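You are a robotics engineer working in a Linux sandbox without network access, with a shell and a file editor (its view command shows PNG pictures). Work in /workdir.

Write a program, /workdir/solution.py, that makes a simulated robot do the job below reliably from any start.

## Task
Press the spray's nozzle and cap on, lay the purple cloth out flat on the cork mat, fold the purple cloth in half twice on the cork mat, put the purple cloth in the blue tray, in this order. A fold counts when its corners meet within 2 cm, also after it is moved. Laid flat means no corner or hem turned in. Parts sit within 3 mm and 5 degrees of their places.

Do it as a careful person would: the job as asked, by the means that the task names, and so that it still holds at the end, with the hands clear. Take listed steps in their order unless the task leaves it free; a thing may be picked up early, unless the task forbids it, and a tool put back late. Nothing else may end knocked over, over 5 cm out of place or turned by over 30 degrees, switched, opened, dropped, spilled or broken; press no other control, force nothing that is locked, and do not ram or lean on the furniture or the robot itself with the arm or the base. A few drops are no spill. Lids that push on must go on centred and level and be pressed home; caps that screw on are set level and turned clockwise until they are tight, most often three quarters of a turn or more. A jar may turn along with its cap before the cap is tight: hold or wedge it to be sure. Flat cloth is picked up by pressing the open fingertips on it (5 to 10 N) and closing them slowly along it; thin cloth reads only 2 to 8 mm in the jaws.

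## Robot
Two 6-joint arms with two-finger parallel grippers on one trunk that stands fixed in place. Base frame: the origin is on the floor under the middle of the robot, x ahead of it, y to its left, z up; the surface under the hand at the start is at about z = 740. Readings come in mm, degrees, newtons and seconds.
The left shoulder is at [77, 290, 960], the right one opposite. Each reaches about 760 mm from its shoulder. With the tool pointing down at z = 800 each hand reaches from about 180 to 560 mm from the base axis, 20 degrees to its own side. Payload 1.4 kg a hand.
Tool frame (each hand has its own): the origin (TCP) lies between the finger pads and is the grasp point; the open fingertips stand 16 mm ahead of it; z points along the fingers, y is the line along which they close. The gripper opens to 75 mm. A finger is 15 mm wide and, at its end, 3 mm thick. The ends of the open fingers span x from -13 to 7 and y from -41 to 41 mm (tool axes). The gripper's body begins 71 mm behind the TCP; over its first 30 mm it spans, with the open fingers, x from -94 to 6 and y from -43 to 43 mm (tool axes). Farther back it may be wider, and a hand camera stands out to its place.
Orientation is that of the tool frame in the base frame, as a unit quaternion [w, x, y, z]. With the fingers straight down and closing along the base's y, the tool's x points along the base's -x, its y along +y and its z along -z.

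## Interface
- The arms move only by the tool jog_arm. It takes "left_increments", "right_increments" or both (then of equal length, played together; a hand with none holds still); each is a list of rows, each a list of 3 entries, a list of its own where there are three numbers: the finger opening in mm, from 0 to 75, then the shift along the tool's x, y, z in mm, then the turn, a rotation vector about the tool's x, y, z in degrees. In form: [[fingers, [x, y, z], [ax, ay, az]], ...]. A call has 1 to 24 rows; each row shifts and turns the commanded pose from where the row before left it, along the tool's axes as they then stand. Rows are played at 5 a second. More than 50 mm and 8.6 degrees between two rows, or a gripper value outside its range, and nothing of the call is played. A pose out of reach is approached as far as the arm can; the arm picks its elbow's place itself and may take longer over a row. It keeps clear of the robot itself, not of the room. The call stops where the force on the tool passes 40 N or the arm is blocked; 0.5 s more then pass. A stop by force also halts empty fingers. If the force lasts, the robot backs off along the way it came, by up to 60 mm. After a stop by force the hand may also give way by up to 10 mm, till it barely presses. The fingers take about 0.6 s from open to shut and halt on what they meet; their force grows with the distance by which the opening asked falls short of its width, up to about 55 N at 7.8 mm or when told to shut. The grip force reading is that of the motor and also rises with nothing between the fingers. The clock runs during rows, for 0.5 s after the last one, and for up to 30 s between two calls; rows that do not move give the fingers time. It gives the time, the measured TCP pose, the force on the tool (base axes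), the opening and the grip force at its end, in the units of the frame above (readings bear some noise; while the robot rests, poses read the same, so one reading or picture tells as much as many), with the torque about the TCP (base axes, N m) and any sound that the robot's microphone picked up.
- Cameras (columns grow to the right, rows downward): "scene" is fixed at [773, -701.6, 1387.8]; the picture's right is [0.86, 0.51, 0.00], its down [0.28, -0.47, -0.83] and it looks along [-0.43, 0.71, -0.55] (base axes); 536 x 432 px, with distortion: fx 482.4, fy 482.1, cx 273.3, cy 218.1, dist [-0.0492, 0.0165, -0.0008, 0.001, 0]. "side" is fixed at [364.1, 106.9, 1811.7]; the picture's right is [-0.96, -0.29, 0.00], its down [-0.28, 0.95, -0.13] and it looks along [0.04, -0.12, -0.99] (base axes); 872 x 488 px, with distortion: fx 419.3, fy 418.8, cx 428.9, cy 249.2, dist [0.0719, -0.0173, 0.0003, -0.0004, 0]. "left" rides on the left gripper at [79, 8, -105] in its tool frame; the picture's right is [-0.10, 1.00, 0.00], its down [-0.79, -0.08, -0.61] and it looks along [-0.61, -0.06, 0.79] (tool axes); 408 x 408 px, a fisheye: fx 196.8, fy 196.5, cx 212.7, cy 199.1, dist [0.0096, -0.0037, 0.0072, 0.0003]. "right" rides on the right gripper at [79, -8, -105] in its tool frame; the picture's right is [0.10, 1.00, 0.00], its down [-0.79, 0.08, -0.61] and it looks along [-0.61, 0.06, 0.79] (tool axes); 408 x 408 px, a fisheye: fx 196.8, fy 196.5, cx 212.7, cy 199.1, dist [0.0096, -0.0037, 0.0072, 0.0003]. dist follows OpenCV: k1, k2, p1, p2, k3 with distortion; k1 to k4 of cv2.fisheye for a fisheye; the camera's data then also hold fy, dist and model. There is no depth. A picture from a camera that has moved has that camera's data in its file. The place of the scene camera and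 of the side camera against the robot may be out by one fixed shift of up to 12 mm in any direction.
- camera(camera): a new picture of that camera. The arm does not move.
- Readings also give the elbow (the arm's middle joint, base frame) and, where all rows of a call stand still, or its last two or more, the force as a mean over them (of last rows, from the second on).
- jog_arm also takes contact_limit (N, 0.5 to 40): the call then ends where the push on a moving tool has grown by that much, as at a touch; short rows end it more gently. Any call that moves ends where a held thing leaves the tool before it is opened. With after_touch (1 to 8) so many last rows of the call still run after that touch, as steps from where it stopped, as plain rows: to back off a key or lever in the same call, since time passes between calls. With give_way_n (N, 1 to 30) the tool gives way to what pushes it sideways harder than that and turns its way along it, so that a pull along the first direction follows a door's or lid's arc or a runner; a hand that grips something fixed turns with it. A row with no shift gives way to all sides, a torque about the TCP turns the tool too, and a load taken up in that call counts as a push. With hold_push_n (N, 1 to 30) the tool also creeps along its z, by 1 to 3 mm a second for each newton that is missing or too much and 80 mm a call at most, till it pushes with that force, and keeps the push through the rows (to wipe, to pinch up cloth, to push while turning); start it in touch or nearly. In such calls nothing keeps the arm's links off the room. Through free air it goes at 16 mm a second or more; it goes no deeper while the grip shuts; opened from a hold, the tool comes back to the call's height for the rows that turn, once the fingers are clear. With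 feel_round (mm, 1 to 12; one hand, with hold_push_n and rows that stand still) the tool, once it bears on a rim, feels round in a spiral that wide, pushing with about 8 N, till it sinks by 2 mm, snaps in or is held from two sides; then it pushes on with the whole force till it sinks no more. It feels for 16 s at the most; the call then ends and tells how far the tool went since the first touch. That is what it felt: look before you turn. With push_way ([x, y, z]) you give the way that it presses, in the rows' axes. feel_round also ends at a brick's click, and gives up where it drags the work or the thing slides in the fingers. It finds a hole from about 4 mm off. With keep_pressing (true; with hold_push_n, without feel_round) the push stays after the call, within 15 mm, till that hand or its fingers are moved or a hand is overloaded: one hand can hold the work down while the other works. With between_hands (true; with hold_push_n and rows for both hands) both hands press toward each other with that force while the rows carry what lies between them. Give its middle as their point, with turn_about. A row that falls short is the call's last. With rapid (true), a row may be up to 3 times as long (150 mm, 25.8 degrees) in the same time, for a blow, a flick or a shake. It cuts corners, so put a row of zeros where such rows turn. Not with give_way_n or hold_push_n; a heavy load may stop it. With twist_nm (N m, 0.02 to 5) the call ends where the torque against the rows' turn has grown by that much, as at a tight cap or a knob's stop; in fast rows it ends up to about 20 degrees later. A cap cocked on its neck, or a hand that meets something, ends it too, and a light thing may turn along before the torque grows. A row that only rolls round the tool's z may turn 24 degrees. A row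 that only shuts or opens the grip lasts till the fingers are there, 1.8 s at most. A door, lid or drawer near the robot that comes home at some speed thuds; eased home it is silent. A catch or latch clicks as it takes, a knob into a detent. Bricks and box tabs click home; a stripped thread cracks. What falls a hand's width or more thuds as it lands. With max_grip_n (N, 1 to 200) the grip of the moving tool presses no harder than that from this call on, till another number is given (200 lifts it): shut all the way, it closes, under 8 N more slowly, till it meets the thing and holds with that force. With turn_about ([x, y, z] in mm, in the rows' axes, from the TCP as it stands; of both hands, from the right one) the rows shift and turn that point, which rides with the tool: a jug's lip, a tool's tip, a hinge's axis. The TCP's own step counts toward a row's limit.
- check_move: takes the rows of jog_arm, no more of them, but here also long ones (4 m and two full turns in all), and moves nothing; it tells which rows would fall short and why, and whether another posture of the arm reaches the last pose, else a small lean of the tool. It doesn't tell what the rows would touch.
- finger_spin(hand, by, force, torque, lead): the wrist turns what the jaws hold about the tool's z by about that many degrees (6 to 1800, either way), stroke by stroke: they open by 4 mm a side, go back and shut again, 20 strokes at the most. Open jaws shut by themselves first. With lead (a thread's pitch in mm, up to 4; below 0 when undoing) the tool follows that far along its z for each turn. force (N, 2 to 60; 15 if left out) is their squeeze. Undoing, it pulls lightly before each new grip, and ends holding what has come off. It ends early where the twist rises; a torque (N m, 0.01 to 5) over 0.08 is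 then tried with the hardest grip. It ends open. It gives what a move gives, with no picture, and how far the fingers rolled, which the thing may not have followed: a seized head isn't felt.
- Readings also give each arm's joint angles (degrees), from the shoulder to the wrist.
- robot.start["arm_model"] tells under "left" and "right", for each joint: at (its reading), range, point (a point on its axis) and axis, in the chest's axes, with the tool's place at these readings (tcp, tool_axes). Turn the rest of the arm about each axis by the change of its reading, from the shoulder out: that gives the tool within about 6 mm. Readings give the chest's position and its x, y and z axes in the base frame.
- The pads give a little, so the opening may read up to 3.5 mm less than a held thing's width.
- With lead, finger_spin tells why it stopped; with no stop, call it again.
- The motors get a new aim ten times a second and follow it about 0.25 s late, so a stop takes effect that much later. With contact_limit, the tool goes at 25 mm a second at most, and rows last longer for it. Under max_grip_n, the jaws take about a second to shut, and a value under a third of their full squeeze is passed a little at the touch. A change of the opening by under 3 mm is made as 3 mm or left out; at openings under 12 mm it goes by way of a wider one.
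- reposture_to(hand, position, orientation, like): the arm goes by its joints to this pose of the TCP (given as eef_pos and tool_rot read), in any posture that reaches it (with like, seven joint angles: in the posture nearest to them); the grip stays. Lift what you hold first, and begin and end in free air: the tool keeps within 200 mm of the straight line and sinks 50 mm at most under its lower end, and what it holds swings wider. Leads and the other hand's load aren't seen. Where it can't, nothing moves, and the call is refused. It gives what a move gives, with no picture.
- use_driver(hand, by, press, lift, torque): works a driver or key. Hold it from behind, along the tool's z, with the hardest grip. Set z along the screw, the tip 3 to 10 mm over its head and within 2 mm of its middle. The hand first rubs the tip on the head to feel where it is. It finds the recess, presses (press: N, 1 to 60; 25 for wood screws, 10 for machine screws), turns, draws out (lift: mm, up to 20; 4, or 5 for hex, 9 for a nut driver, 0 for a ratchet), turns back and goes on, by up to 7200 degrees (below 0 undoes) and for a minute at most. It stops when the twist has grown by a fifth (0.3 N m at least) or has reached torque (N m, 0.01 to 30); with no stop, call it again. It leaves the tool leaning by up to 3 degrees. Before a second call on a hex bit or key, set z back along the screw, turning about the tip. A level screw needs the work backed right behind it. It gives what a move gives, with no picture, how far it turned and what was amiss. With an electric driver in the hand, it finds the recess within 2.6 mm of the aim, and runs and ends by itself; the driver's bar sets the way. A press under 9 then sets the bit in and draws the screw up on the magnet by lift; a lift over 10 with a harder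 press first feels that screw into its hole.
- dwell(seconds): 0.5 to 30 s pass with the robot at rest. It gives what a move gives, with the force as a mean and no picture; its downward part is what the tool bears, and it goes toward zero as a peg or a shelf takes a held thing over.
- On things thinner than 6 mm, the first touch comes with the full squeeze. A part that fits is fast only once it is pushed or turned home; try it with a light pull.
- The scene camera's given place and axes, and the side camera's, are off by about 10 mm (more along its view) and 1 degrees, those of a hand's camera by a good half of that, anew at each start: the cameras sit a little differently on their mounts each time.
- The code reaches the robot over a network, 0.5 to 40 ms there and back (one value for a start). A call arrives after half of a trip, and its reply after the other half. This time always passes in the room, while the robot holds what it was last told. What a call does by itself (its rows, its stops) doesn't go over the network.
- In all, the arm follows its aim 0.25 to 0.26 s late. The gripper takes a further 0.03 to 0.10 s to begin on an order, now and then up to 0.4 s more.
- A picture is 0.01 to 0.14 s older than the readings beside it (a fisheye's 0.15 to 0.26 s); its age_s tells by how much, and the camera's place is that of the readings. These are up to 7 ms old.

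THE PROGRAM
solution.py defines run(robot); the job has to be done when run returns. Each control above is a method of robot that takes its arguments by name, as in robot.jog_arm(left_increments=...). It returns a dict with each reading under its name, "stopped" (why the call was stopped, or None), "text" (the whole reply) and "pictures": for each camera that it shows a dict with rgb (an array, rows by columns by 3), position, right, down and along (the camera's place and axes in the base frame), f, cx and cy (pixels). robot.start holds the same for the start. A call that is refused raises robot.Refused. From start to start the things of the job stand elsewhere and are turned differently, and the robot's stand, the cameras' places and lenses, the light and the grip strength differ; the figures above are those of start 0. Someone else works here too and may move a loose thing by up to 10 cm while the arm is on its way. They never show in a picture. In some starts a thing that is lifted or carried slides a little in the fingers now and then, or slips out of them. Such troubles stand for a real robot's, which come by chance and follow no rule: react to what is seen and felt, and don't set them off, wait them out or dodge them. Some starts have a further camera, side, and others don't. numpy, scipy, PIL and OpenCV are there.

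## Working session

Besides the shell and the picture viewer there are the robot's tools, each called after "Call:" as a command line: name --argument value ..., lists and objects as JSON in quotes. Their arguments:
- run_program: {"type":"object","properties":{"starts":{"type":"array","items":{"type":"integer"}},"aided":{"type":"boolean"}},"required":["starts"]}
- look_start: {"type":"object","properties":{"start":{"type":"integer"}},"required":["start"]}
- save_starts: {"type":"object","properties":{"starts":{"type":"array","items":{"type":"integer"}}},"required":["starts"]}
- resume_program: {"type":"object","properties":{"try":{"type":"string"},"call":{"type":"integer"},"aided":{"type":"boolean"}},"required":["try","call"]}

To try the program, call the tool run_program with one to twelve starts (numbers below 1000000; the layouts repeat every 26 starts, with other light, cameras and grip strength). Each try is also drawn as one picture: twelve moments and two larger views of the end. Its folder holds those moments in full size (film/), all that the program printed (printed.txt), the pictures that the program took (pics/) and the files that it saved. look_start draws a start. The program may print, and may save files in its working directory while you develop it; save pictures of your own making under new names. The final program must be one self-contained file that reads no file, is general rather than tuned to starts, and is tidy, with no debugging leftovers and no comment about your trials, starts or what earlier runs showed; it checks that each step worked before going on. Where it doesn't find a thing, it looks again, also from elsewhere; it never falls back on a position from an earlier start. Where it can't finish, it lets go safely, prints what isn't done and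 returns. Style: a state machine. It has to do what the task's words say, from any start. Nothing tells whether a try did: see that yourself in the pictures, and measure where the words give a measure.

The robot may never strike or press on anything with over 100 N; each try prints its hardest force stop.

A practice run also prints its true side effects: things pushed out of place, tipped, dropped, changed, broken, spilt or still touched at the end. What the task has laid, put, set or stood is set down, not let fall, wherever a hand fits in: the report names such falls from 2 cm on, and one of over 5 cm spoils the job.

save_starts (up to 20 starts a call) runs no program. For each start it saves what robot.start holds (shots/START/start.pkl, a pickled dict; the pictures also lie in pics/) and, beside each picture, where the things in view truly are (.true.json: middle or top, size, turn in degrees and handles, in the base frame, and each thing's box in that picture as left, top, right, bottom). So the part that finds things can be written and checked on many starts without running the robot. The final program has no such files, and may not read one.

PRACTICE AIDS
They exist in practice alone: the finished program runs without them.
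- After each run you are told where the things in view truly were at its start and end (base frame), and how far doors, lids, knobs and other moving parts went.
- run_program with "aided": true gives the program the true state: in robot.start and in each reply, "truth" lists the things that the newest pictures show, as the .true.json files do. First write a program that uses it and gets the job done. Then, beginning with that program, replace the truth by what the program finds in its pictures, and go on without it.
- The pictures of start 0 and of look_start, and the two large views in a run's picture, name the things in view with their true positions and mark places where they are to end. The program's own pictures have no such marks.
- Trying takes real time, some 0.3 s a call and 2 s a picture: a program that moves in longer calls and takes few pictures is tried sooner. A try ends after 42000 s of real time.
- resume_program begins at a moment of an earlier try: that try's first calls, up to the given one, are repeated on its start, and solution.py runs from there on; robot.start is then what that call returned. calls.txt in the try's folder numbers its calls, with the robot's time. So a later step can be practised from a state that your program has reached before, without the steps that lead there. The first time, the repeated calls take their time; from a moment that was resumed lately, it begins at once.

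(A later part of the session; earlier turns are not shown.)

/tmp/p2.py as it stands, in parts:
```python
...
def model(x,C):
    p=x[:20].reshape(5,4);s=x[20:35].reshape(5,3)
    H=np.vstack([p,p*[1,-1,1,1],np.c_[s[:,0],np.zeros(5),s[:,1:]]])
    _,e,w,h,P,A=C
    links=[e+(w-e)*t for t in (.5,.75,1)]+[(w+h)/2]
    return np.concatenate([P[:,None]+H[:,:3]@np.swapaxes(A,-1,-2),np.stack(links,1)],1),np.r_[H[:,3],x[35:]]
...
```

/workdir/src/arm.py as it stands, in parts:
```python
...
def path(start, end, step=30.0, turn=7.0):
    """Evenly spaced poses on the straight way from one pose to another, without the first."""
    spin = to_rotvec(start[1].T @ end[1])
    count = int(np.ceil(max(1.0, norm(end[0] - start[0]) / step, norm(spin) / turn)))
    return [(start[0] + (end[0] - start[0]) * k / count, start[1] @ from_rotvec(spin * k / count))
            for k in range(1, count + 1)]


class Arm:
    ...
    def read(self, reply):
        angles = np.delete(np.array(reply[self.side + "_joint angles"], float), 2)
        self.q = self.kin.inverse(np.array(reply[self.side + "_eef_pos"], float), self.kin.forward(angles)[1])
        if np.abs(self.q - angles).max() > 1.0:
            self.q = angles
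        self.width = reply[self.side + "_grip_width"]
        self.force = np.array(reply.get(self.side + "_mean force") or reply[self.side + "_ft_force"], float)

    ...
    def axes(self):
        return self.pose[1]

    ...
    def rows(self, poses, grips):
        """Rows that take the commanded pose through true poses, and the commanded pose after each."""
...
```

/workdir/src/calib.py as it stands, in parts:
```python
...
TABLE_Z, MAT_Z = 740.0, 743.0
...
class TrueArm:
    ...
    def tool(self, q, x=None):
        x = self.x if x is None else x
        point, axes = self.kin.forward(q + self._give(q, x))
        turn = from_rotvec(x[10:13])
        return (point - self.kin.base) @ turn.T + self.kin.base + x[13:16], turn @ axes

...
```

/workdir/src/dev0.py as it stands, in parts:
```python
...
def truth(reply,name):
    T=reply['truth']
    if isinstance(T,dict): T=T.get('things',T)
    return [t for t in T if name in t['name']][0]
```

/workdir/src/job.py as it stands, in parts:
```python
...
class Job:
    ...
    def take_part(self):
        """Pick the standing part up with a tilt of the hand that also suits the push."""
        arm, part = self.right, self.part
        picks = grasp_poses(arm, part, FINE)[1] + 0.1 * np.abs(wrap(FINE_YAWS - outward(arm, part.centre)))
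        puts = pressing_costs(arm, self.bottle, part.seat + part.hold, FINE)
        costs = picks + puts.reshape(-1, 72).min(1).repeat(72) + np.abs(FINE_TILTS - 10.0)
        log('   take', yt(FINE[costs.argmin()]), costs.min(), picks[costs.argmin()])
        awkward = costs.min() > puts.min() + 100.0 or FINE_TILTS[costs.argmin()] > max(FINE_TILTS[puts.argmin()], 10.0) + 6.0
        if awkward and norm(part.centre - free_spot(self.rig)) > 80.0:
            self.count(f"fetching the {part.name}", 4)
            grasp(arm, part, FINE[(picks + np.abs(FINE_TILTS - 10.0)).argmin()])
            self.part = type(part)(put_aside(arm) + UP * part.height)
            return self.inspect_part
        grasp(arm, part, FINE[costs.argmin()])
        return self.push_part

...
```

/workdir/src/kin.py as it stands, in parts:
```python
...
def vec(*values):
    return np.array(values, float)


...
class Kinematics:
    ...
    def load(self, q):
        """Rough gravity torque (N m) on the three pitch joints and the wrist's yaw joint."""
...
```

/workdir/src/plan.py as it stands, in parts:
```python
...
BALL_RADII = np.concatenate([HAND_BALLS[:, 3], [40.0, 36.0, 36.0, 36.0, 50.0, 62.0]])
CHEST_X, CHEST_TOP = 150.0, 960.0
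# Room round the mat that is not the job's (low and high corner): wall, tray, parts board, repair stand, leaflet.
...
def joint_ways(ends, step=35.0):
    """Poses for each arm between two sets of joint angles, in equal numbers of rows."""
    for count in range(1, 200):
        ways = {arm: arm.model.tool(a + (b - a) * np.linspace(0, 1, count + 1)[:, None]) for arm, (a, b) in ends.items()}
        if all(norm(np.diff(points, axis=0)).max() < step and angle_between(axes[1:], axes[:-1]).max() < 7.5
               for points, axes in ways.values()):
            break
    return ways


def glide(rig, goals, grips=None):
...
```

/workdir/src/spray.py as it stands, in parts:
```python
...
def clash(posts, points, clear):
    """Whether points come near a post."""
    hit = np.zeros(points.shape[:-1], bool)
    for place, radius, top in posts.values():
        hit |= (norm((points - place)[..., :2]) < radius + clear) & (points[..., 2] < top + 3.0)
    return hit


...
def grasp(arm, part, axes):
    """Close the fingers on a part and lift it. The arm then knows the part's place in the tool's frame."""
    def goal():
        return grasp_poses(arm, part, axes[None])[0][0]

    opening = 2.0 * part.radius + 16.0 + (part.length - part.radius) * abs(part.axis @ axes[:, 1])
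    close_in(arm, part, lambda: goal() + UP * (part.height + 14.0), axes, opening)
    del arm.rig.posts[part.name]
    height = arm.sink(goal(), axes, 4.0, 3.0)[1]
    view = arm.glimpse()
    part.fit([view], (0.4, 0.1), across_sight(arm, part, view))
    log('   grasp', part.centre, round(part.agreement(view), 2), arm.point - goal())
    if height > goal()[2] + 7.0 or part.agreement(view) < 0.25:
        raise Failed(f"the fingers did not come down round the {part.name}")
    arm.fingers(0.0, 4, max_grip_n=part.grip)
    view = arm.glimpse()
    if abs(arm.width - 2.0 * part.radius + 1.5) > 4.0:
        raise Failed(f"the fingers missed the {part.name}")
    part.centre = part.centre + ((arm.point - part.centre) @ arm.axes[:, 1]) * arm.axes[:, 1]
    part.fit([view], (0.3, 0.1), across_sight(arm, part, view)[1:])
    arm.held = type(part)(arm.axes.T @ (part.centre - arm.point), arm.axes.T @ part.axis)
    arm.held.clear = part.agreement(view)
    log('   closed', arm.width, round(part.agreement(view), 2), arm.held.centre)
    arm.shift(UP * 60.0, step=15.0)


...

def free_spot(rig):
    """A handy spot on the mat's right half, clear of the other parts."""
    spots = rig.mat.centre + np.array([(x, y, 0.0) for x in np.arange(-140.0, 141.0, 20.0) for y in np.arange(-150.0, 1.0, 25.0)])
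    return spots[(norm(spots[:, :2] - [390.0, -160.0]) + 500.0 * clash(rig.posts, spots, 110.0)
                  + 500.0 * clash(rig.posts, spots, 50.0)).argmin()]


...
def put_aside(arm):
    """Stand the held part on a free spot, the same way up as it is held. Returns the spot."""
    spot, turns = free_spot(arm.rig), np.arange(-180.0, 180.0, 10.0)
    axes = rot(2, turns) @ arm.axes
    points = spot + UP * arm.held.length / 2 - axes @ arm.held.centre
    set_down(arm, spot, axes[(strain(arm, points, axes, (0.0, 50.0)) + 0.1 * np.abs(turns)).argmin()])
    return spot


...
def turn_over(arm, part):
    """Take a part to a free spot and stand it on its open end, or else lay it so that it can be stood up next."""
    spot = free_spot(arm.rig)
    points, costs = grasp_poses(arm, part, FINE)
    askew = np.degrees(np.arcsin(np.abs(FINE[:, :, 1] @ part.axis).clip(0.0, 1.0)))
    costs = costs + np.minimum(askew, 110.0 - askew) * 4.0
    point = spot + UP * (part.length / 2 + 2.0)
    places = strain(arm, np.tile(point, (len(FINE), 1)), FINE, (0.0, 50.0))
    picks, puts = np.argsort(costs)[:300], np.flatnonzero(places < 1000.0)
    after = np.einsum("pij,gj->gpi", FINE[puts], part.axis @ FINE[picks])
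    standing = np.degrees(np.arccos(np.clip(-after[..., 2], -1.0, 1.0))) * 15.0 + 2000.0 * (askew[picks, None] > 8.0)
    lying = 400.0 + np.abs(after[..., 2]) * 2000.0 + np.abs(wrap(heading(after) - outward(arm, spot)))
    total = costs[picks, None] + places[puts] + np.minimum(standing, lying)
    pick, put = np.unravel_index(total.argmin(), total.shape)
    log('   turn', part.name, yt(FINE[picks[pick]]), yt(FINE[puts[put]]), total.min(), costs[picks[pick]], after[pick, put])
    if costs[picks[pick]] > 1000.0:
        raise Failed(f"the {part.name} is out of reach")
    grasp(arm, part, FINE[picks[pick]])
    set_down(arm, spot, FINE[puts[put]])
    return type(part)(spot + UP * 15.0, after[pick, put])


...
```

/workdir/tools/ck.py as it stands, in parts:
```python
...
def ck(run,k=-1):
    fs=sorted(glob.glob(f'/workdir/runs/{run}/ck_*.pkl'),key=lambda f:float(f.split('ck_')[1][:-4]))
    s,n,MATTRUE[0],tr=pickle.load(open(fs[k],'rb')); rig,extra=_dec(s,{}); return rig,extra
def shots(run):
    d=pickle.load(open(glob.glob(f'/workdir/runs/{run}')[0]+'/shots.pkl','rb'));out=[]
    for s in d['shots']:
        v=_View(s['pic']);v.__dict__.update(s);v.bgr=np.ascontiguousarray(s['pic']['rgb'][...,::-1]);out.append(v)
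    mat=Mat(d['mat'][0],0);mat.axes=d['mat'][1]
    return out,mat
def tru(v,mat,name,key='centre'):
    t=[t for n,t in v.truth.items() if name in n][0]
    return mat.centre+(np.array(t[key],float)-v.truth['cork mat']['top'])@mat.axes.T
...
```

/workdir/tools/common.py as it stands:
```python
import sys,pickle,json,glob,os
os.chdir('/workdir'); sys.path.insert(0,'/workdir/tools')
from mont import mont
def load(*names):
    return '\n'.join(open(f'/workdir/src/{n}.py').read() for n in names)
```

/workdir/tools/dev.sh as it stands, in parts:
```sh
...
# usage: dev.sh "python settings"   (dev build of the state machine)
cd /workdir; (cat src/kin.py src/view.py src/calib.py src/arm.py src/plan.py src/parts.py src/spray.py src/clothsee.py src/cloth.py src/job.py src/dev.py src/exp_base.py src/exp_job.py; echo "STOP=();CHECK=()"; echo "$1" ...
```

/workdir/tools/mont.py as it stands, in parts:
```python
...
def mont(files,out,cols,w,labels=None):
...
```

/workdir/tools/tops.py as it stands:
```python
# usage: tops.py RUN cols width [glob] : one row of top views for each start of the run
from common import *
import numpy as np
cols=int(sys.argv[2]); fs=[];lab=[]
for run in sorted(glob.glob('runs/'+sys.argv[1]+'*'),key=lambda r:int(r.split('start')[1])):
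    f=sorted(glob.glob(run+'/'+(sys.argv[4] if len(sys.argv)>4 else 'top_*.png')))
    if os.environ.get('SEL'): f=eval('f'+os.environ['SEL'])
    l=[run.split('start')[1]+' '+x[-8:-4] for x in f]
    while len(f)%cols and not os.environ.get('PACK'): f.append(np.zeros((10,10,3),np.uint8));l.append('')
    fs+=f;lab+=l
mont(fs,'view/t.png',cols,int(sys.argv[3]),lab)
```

```bash
cd /workdir && sed -n '/^\[209\]/,/^\[223\]/p' runs/025_start2/dev.txt | sed -e 's/  */ /g' | cut -c1-330 | head -30; python3 - <<'E'
import pickle,numpy as np
s,C=pickle.load(open('runs/025_start2/calls.pkl','rb'))
for n,name,k,r in C:
    if 207<=n<=223: print(n,len(k['right_increments']),r['right_eef_pos'],r['right_joint angles'],r['right_grip_width'],r['right_ft_force'])
print(s['arm_model']['right']['range'])
E
sed -n '/^\[460\]/,/^\[541\]/p' runs/025_start2/dev.txt | grep -v sink | sed -e 's/  */ /g' | cut -c1-300 | head -14
```

```text
[209] closed 24.9 0.83 [ 1.3 -0. 7.9]
[213] slid [ 1.5 0. -1.5] 0.57
[215] sink 0.0 [ 0.7 -0.2 23.7] [-0.9 -0.4 1. ] False
[216] sink 0.0 [-0.2 -0.5 22.4] [-0.6 -0.5 0.7] False
[217] sink 0.0 [-0.2 -0.2 20.5] [-1.4 -0.9 0.7] False
[218] sink 0.0 [ 0.3 -0.2 18.4] [-1. -0.9 1.1] False
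[219] sink 0.0 [-0.1 -0.3 16.5] [-0.5 -0.5 1.9] False
[220] sink 3.7 [-1. -0.6 17.7] [-0.5 -0.1 4.7] False
[222] STATE inspect_part
[228] inspect [ 240.7 -143.7 756. ] [0.9 0.5 0. ] [1.0, 0.99]
[228] seen [('cap', [240.3, -144.0, 756.0], 120.0, 90)]
[231] inspect [ 240.7 -143.7 756. ] [0.9 0.5 0. ] [1.0, 0.99, 0.97]
[231] seen [('cap', [240.3, -144.0, 756.0], 120.0, 90)]
[231] end -0.28 0.91 0.96
[231] STATE turn_part
[231] turn cap (29, -20) (25, -20) 402.65 0.4 [0.9 0.4 0. ]
[234] close cap [ 239.6 -144.4 756. ] 0.99 True
[237] close cap [ 240.4 -143.7 756. ] 0.99 True
[240] close cap [ 240.6 -143.6 756. ] 0.98 True
[241] sink 0.0 [-0.4 -1.1 25.4] [-0.6 -0.2 0.6] False
[242] sink 0.0 [-0.5 -0.7 22.3] [-0.8 -0.2 0.5] False
[243] sink 0.0 [-0.1 -0.2 19.9] [-0.9 -0.6 0.4] False
[244] sink 0.0 [-0.1 -0.2 17.4] [-0.6 -0.3 0.6] False
[245] sink 0.0 [ 0.5 0.2 13.5] [-0.2 -0.4 0.8] False
[246] sink 0.0 [ 0.9 0.9 10.9] [ 0. -0. 0.5] False
[247] sink 0.0 [-0.6 -0.2 7.7] [-0.1 -0.2 1. ] False
[248] sink 0.0 [-0. 0.2 4.4] [-0.2 -0.3 0.8] False
[249] sink 0.0 [-0.8 -0.2 1. ] [-0.3 -0.6 0.7] False
[250] sink 0.0 [-0.4 -0.1 0.4] [-0.7 -0.7 0.8] False
[252] grasp [ 239.8 -142.8 755.9] 1.0 [ 0.5 -0.8 0.5]
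207 4 [382.4, -165.2, 772.3] [22.8, 22.1, 0.0, 153.1, -43.5, 90.8, 1.9] 24.9 [-0.6, 0.1, 1.0]
208 2 [382.4, -165.2, 772.3] [22.8, 22.1, 0.0, 153.1, -43.5, 90.8, 1.9] 24.9 [-0.9, -0.1, 1.2]
210 4 [388.3, -163.3, 836.9] [22.7, 5.1, 0.0, 150.4, -25.5, 90.8, 1.8] 24.9 [0.2, -0.3, -0.9]
211 13 [252.1, -129.4, 798.8] [36.2, 56.2, 0.0, 84.5, 78.7, 82.7, 3.9] 24.9 [-0.7, -0.1, 0.7]
212 2 [248.9, -131.3, 803.7] [36.2, 56.2, 0.0, 84.4, 80.2, 82.6, 4.0] 24.9 [-1.1, -0.7, 0.9]
214 3 [243.4, -135.5, 776.1] [36.1, 60.8, 0.0, 84.5, 77.4, 82.6, 4.0] 24.9 [-1.0, -0.1, 0.2]
215 3 [245.7, -133.6, 772.6] [36.2, 61.6, 0.0, 83.5, 77.4, 82.6, 4.0] 24.9 [-0.8, -0.9, 0.8]
216 3 [244.8, -133.9, 771.3] [36.3, 61.9, 0.0, 83.4, 77.4, 82.6, 4.0] 24.9 [0.2, -0.4, 0.8]
217 3 [244.7, -133.6, 769.4] [36.3, 62.3, 0.0, 83.4, 77.2, 82.6, 4.0] 24.9 [-0.6, -1.2, 0.2]
218 3 [245.2, -133.6, 767.3] [36.3, 62.7, 0.0, 83.0, 77.1, 82.6, 4.0] 24.9 [-0.4, -0.3, 0.9]
219 3 [244.8, -133.7, 765.4] [36.3, 63.0, 0.0, 83.0, 76.9, 82.5, 4.1] 24.9 [-0.6, -0.8, 2.3]
220 3 [244.7, -133.6, 765.2] [36.3, 63.0, 0.0, 83.0, 76.9, 82.5, 4.1] 24.9 [-1.0, -0.2, 4.9]
221 3 [244.0, -133.4, 766.2] [36.2, 62.9, 0.0, 83.1, 77.0, 82.2, 4.1] 44.7 [1.1, 1.6, 2.5]
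222 5 [245.6, -133.1, 811.5] [36.1, 55.8, 0.0, 84.4, 82.1, 82.3, 4.0] 44.7 [0.9, 1.0, -1.1]
223 7 [250.3, -125.7, 856.9] [34.8, 15.0, 0.0, 118.0, 50.3, 84.9, 26.8] 44.7 [0.7, 0.6, 0.2]
[[-148.0, 173.0], [-88.0, 118.0], [0.0, 0.0], [2.0, 175.0], [-88.0, 88.0], [2.0, 178.0], [-118.0, 118.0]]
[460] inspect [ 283.1 -129.5 756. ] [0.9 0.4 0. ] [0.92, 0.74]
[460] seen [('cap', [282.2, -129.7, 756.0], 115.0, 90)]
[460] end -0.41 0.91 0.84
[460] end -0.46 0.89 0.83
[460] STATE turn_part
[460] turn cap (29, 30) (-80, -48) 273.47 55.83 [-0.1 -0.2 -1. ]
[463] close cap [ 283.6 -128.4 756. ] 1.0 True
[466] close cap [ 284.2 -128.3 756. ] 1.0 True
[467] TEXT right hand out of reach, approached as far as the arm can: row 2 (row 2: the arm would meet the robot's body; short by 10.0 mm and 0.0 degrees)
[469] close cap [ 283.8 -127.8 756. ] 1.0 True
[470] TEXT right hand out of reach, approached as far as the arm can: row 1 (row 1: the arm would meet the robot's body; short by 3.0 mm and 0.0 degrees)
[472] TEXT right hand out of reach, approached as far as the arm can: row 1 (row 1: the arm would meet the robot's body; short by 4.0 mm and 0.0 degrees)
[476] TEXT right hand out of reach, approached as far as the arm can: row 1 (row 1: the arm would meet the robot's body; short by 3.0 mm and 0.0 degrees)
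[477] TEXT right hand out of reach, approached as far as the arm can: row 1 (row 1: the arm would meet the robot's body; short by 3.0 mm and 0.0 degrees)
```

```bash
cd /workdir && cat > /tmp/a.py <<'E'
import sys; sys.path.insert(0,'/workdir/tools')
exec(open('/workdir/tools/ck.py').read())
V,mat=shots('025_start2')
ims=[];lab=[]
for v in V:
    if v.n in (209,213,225,301,305,393,397):
        t=[t for n,t in v.truth.items() if 'cap' in n][0]
        ims.append(v.bgr); lab.append(f"{v.n} y{t['yaw']} t{t['tilt']} {tru(v,mat,'cap').round()}")
V,mat=shots('025_start8')
for v in V:
    if v.n in (159,162,200,203):
        t=[t for n,t in v.truth.items() if 'cap' in n][0]
        ims.append(v.bgr); lab.append(f"{v.n} y{t['yaw']} t{t['tilt']} {v.arms['right'][1]}")
mont(ims,'/workdir/view/a.png',4,340,lab)
E
cd tools && python3 /tmp/a.py
```

```text
(no output)
```

View /workdir/view/a.png

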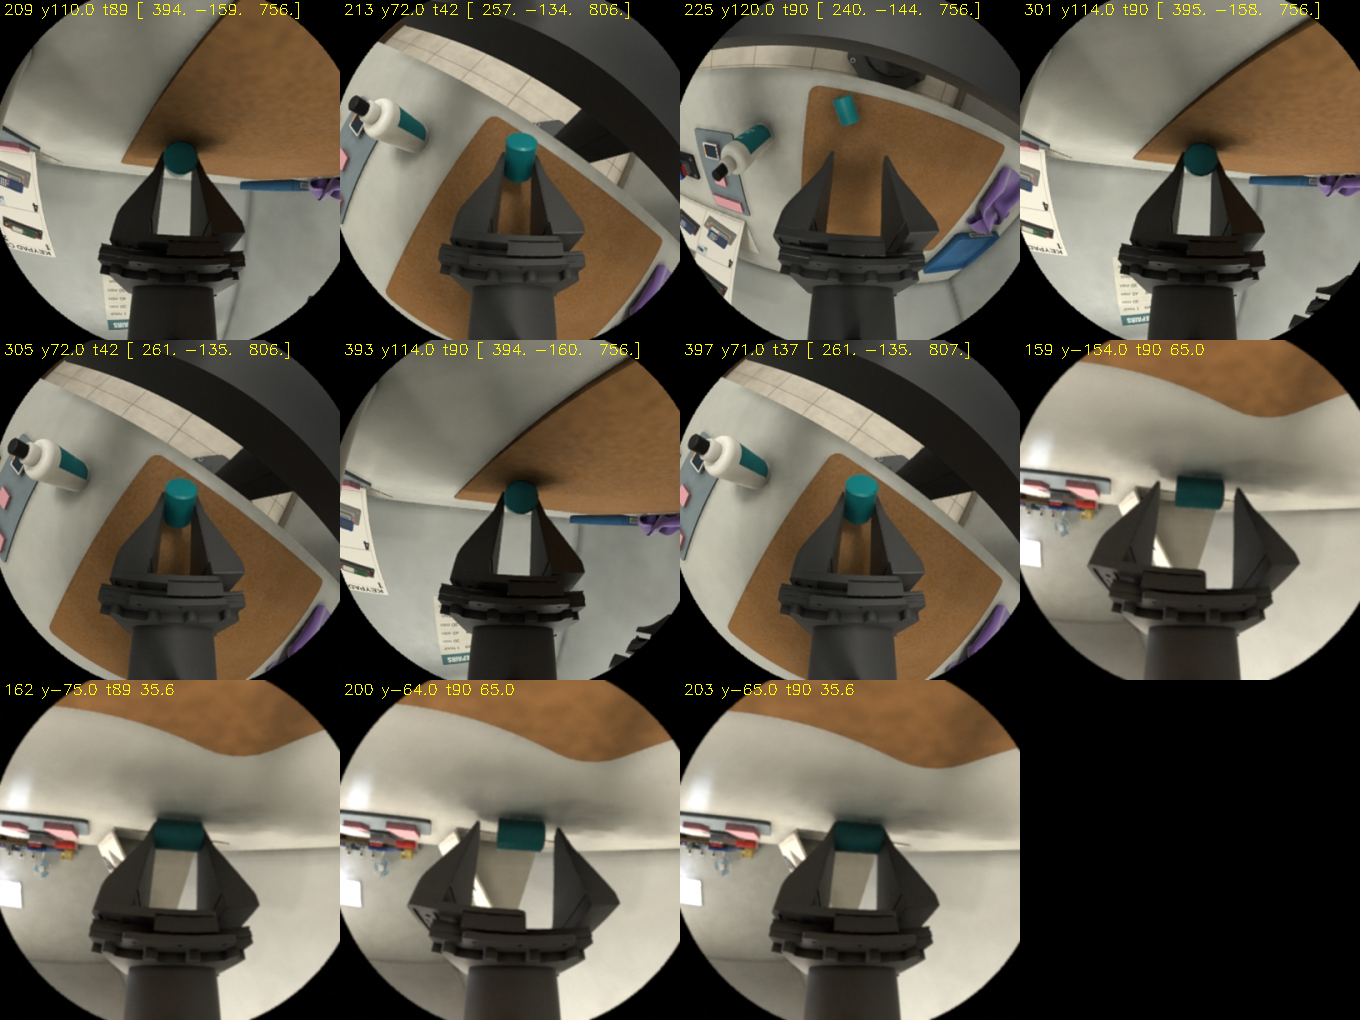

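```bash
cd /workdir && cat > /tmp/a.py <<'E'
import sys; sys.path.insert(0,'/workdir/tools')
exec(open('/workdir/tools/ck.py').read())
rig,_=ck('025_start2')
a=vec(22.7,5.1,150.4,-25.5,90.8,1.8);b=vec(36.2,56.2,84.5,78.7,82.7,3.9)
print(rig.right.model.tool(a+(b-a)*np.linspace(0,1,9)[:,None])[0].round())
E
(cd tools && python3 /tmp/a.py); python3 - <<'E'
p='src/plan.py'; s=open(p).read()
s=s.replace("CHEST_X, CHEST_TOP = 150.0, 960.0","CHEST_X, CHEST_TOP = 165.0, 960.0")
s=s.replace('''            break
    return ways
''','''            break
    for points, _ in ways.values():
        points[:, 2] = np.maximum(points[:, 2], min(points[0, 2], points[-1, 2], MAT_Z + 110.0))
    return ways
''')
s=s.replace('"""Poses for each arm between two sets of joint angles, in equal numbers of rows."""','"""Poses for each arm between two sets of joint angles, in equal numbers of rows, kept from dipping to the bench."""')
open(p,'w').write(s)
p='src/spray.py'; s=open(p).read()
s=s.replace('''    opening = 2.0 * part.radius + 16.0 + (part.length - part.radius) * abs(part.axis @ axes[:, 1])
''','''    endwise = abs(part.axis @ axes[:, 1])
    opening = 2.0 * part.radius + 16.0 + (part.length - part.radius) * endwise
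''')
s=s.replace("if abs(arm.width - 2.0 * part.radius + 1.5) > 4.0:","if abs(arm.width + 1.5 - (part.length if endwise > 0.7 else 2.0 * part.radius)) > 4.0:")
s=s.replace('''def free_spot(rig):
    """A handy spot on the mat's right half, clear of the other parts."""
''','''def free_spot(rig, part):
    """A handy spot for a part on the mat's right half, clear of the other parts."""
    others = {name: post for name, post in rig.posts.items() if name != part.name}
''')
s=s.replace('''500.0 * clash(rig.posts, spots, 110.0)
                  + 500.0 * clash(rig.posts, spots, 50.0)).argmin()]''','''500.0 * clash(others, spots, 110.0)
                  + 500.0 * clash(others, spots, 50.0)).argmin()]''')
s=s.replace("spot, turns = free_spot(arm.rig), np","spot, turns = free_spot(arm.rig, arm.held), np").replace("    spot = free_spot(arm.rig)\n","    spot = free_spot(arm.rig, part)\n")
open(p,'w').write(s)
p='src/job.py'; s=open(p).read()
s=s.replace("free_spot(self.rig))","free_spot(self.rig, part))")
open(p,'w').write(s)
E
grep -n free_spot src/*.py
```

```text
[[ 397. -159.  826.]
 [ 387. -149.  803.]
 [ 373. -142.  785.]
 [ 356. -137.  773.]
 [ 337. -134.  768.]
 [ 317. -133.  769.]
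 [ 299. -131.  776.]
 [ 282. -130.  789.]
 [ 268. -127.  806.]]
src/job.py:108:        if awkward and norm(part.centre - free_spot(self.rig, part)) > 80.0:
src/spray.py:116:def free_spot(rig, part):
src/spray.py:138:    spot, turns = free_spot(arm.rig, arm.held), np.arange(-180.0, 180.0, 10.0)
src/spray.py:153:    spot = free_spot(arm.rig, part)
```

```bash
cd /workdir && ls runs | head -60 | tr '\n' ' '; PACK=1 python3 tools/tops.py 013 8 230 2>&1 || (cd tools; ls); ls view
```

```text
003_start0 004_start0 004_start1 004_start3 005_start1 005_start18 005_start2 005_start45 006_start0 006_start1 007_start0 008_start0 009_start0 010_start0 011_start0 011_start1 011_start2 011_start3 012_start0 013_start0 013_start1 013_start2 013_start3 013_start4 013_start5 014_start1 015_start1 016_start0 016_start1 016_start13 016_start2 017_start0 017_start2 017_start31 018_start0 018_start19 018_start2 019_start0 019_start12 019_start17 019_start19 019_start2 019_start7 020_start0 021_start0 022_start0 022_start19 023_start12 023_start17 023_start2 023_start23 023_start6 023_start7 024_start11 024_start17 024_start2 024_start22 024_start23 024_start7 025_start10 a.png
b.png
summ.txt
t.png
```

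```bash
cd /workdir && python3 tools/tops.py 013 6 270; ls runs/013_start1; sed -n '/^def experiment/,$p' runs/013_start1/solution.py
```

```text
calls.txt
ck_137.0.pkl
ck_170.6.pkl
ck_199.6.pkl
ck_238.5.pkl
ck_90.1.pkl
dev.txt
film
film.png
pics
printed.txt
shots.pkl
solution.py
top_0066.png
top_0094.png
top_0118.png
top_0142.png
top_0166.png
def experiment(w,rig,extra):
    rig=calibrate(w); L,R=rig.arms
    first(rig)
    for n in range(5):
        o,plan,views=survey(rig)
        ks,sure=choose(o); draw(views[0],plan,o,[k.point for k in ks],f's{n}')
        checkpoint(f's{n}')
        if T('cloth')['lies_open']>0.93: break
        if n==4: return
        if take(rig,[(k.point+k.inward*24,np.cross(UP,k.inward)) for k in ks]): spread(rig,o.centre,254 if sure else None)
        release(rig,[L,R])
    for f in (fold1,fold2):
        f(rig,o); o,plan,views=survey(rig); draw(views[0],plan,o,[],f.__name__); checkpoint(f.__name__)
```

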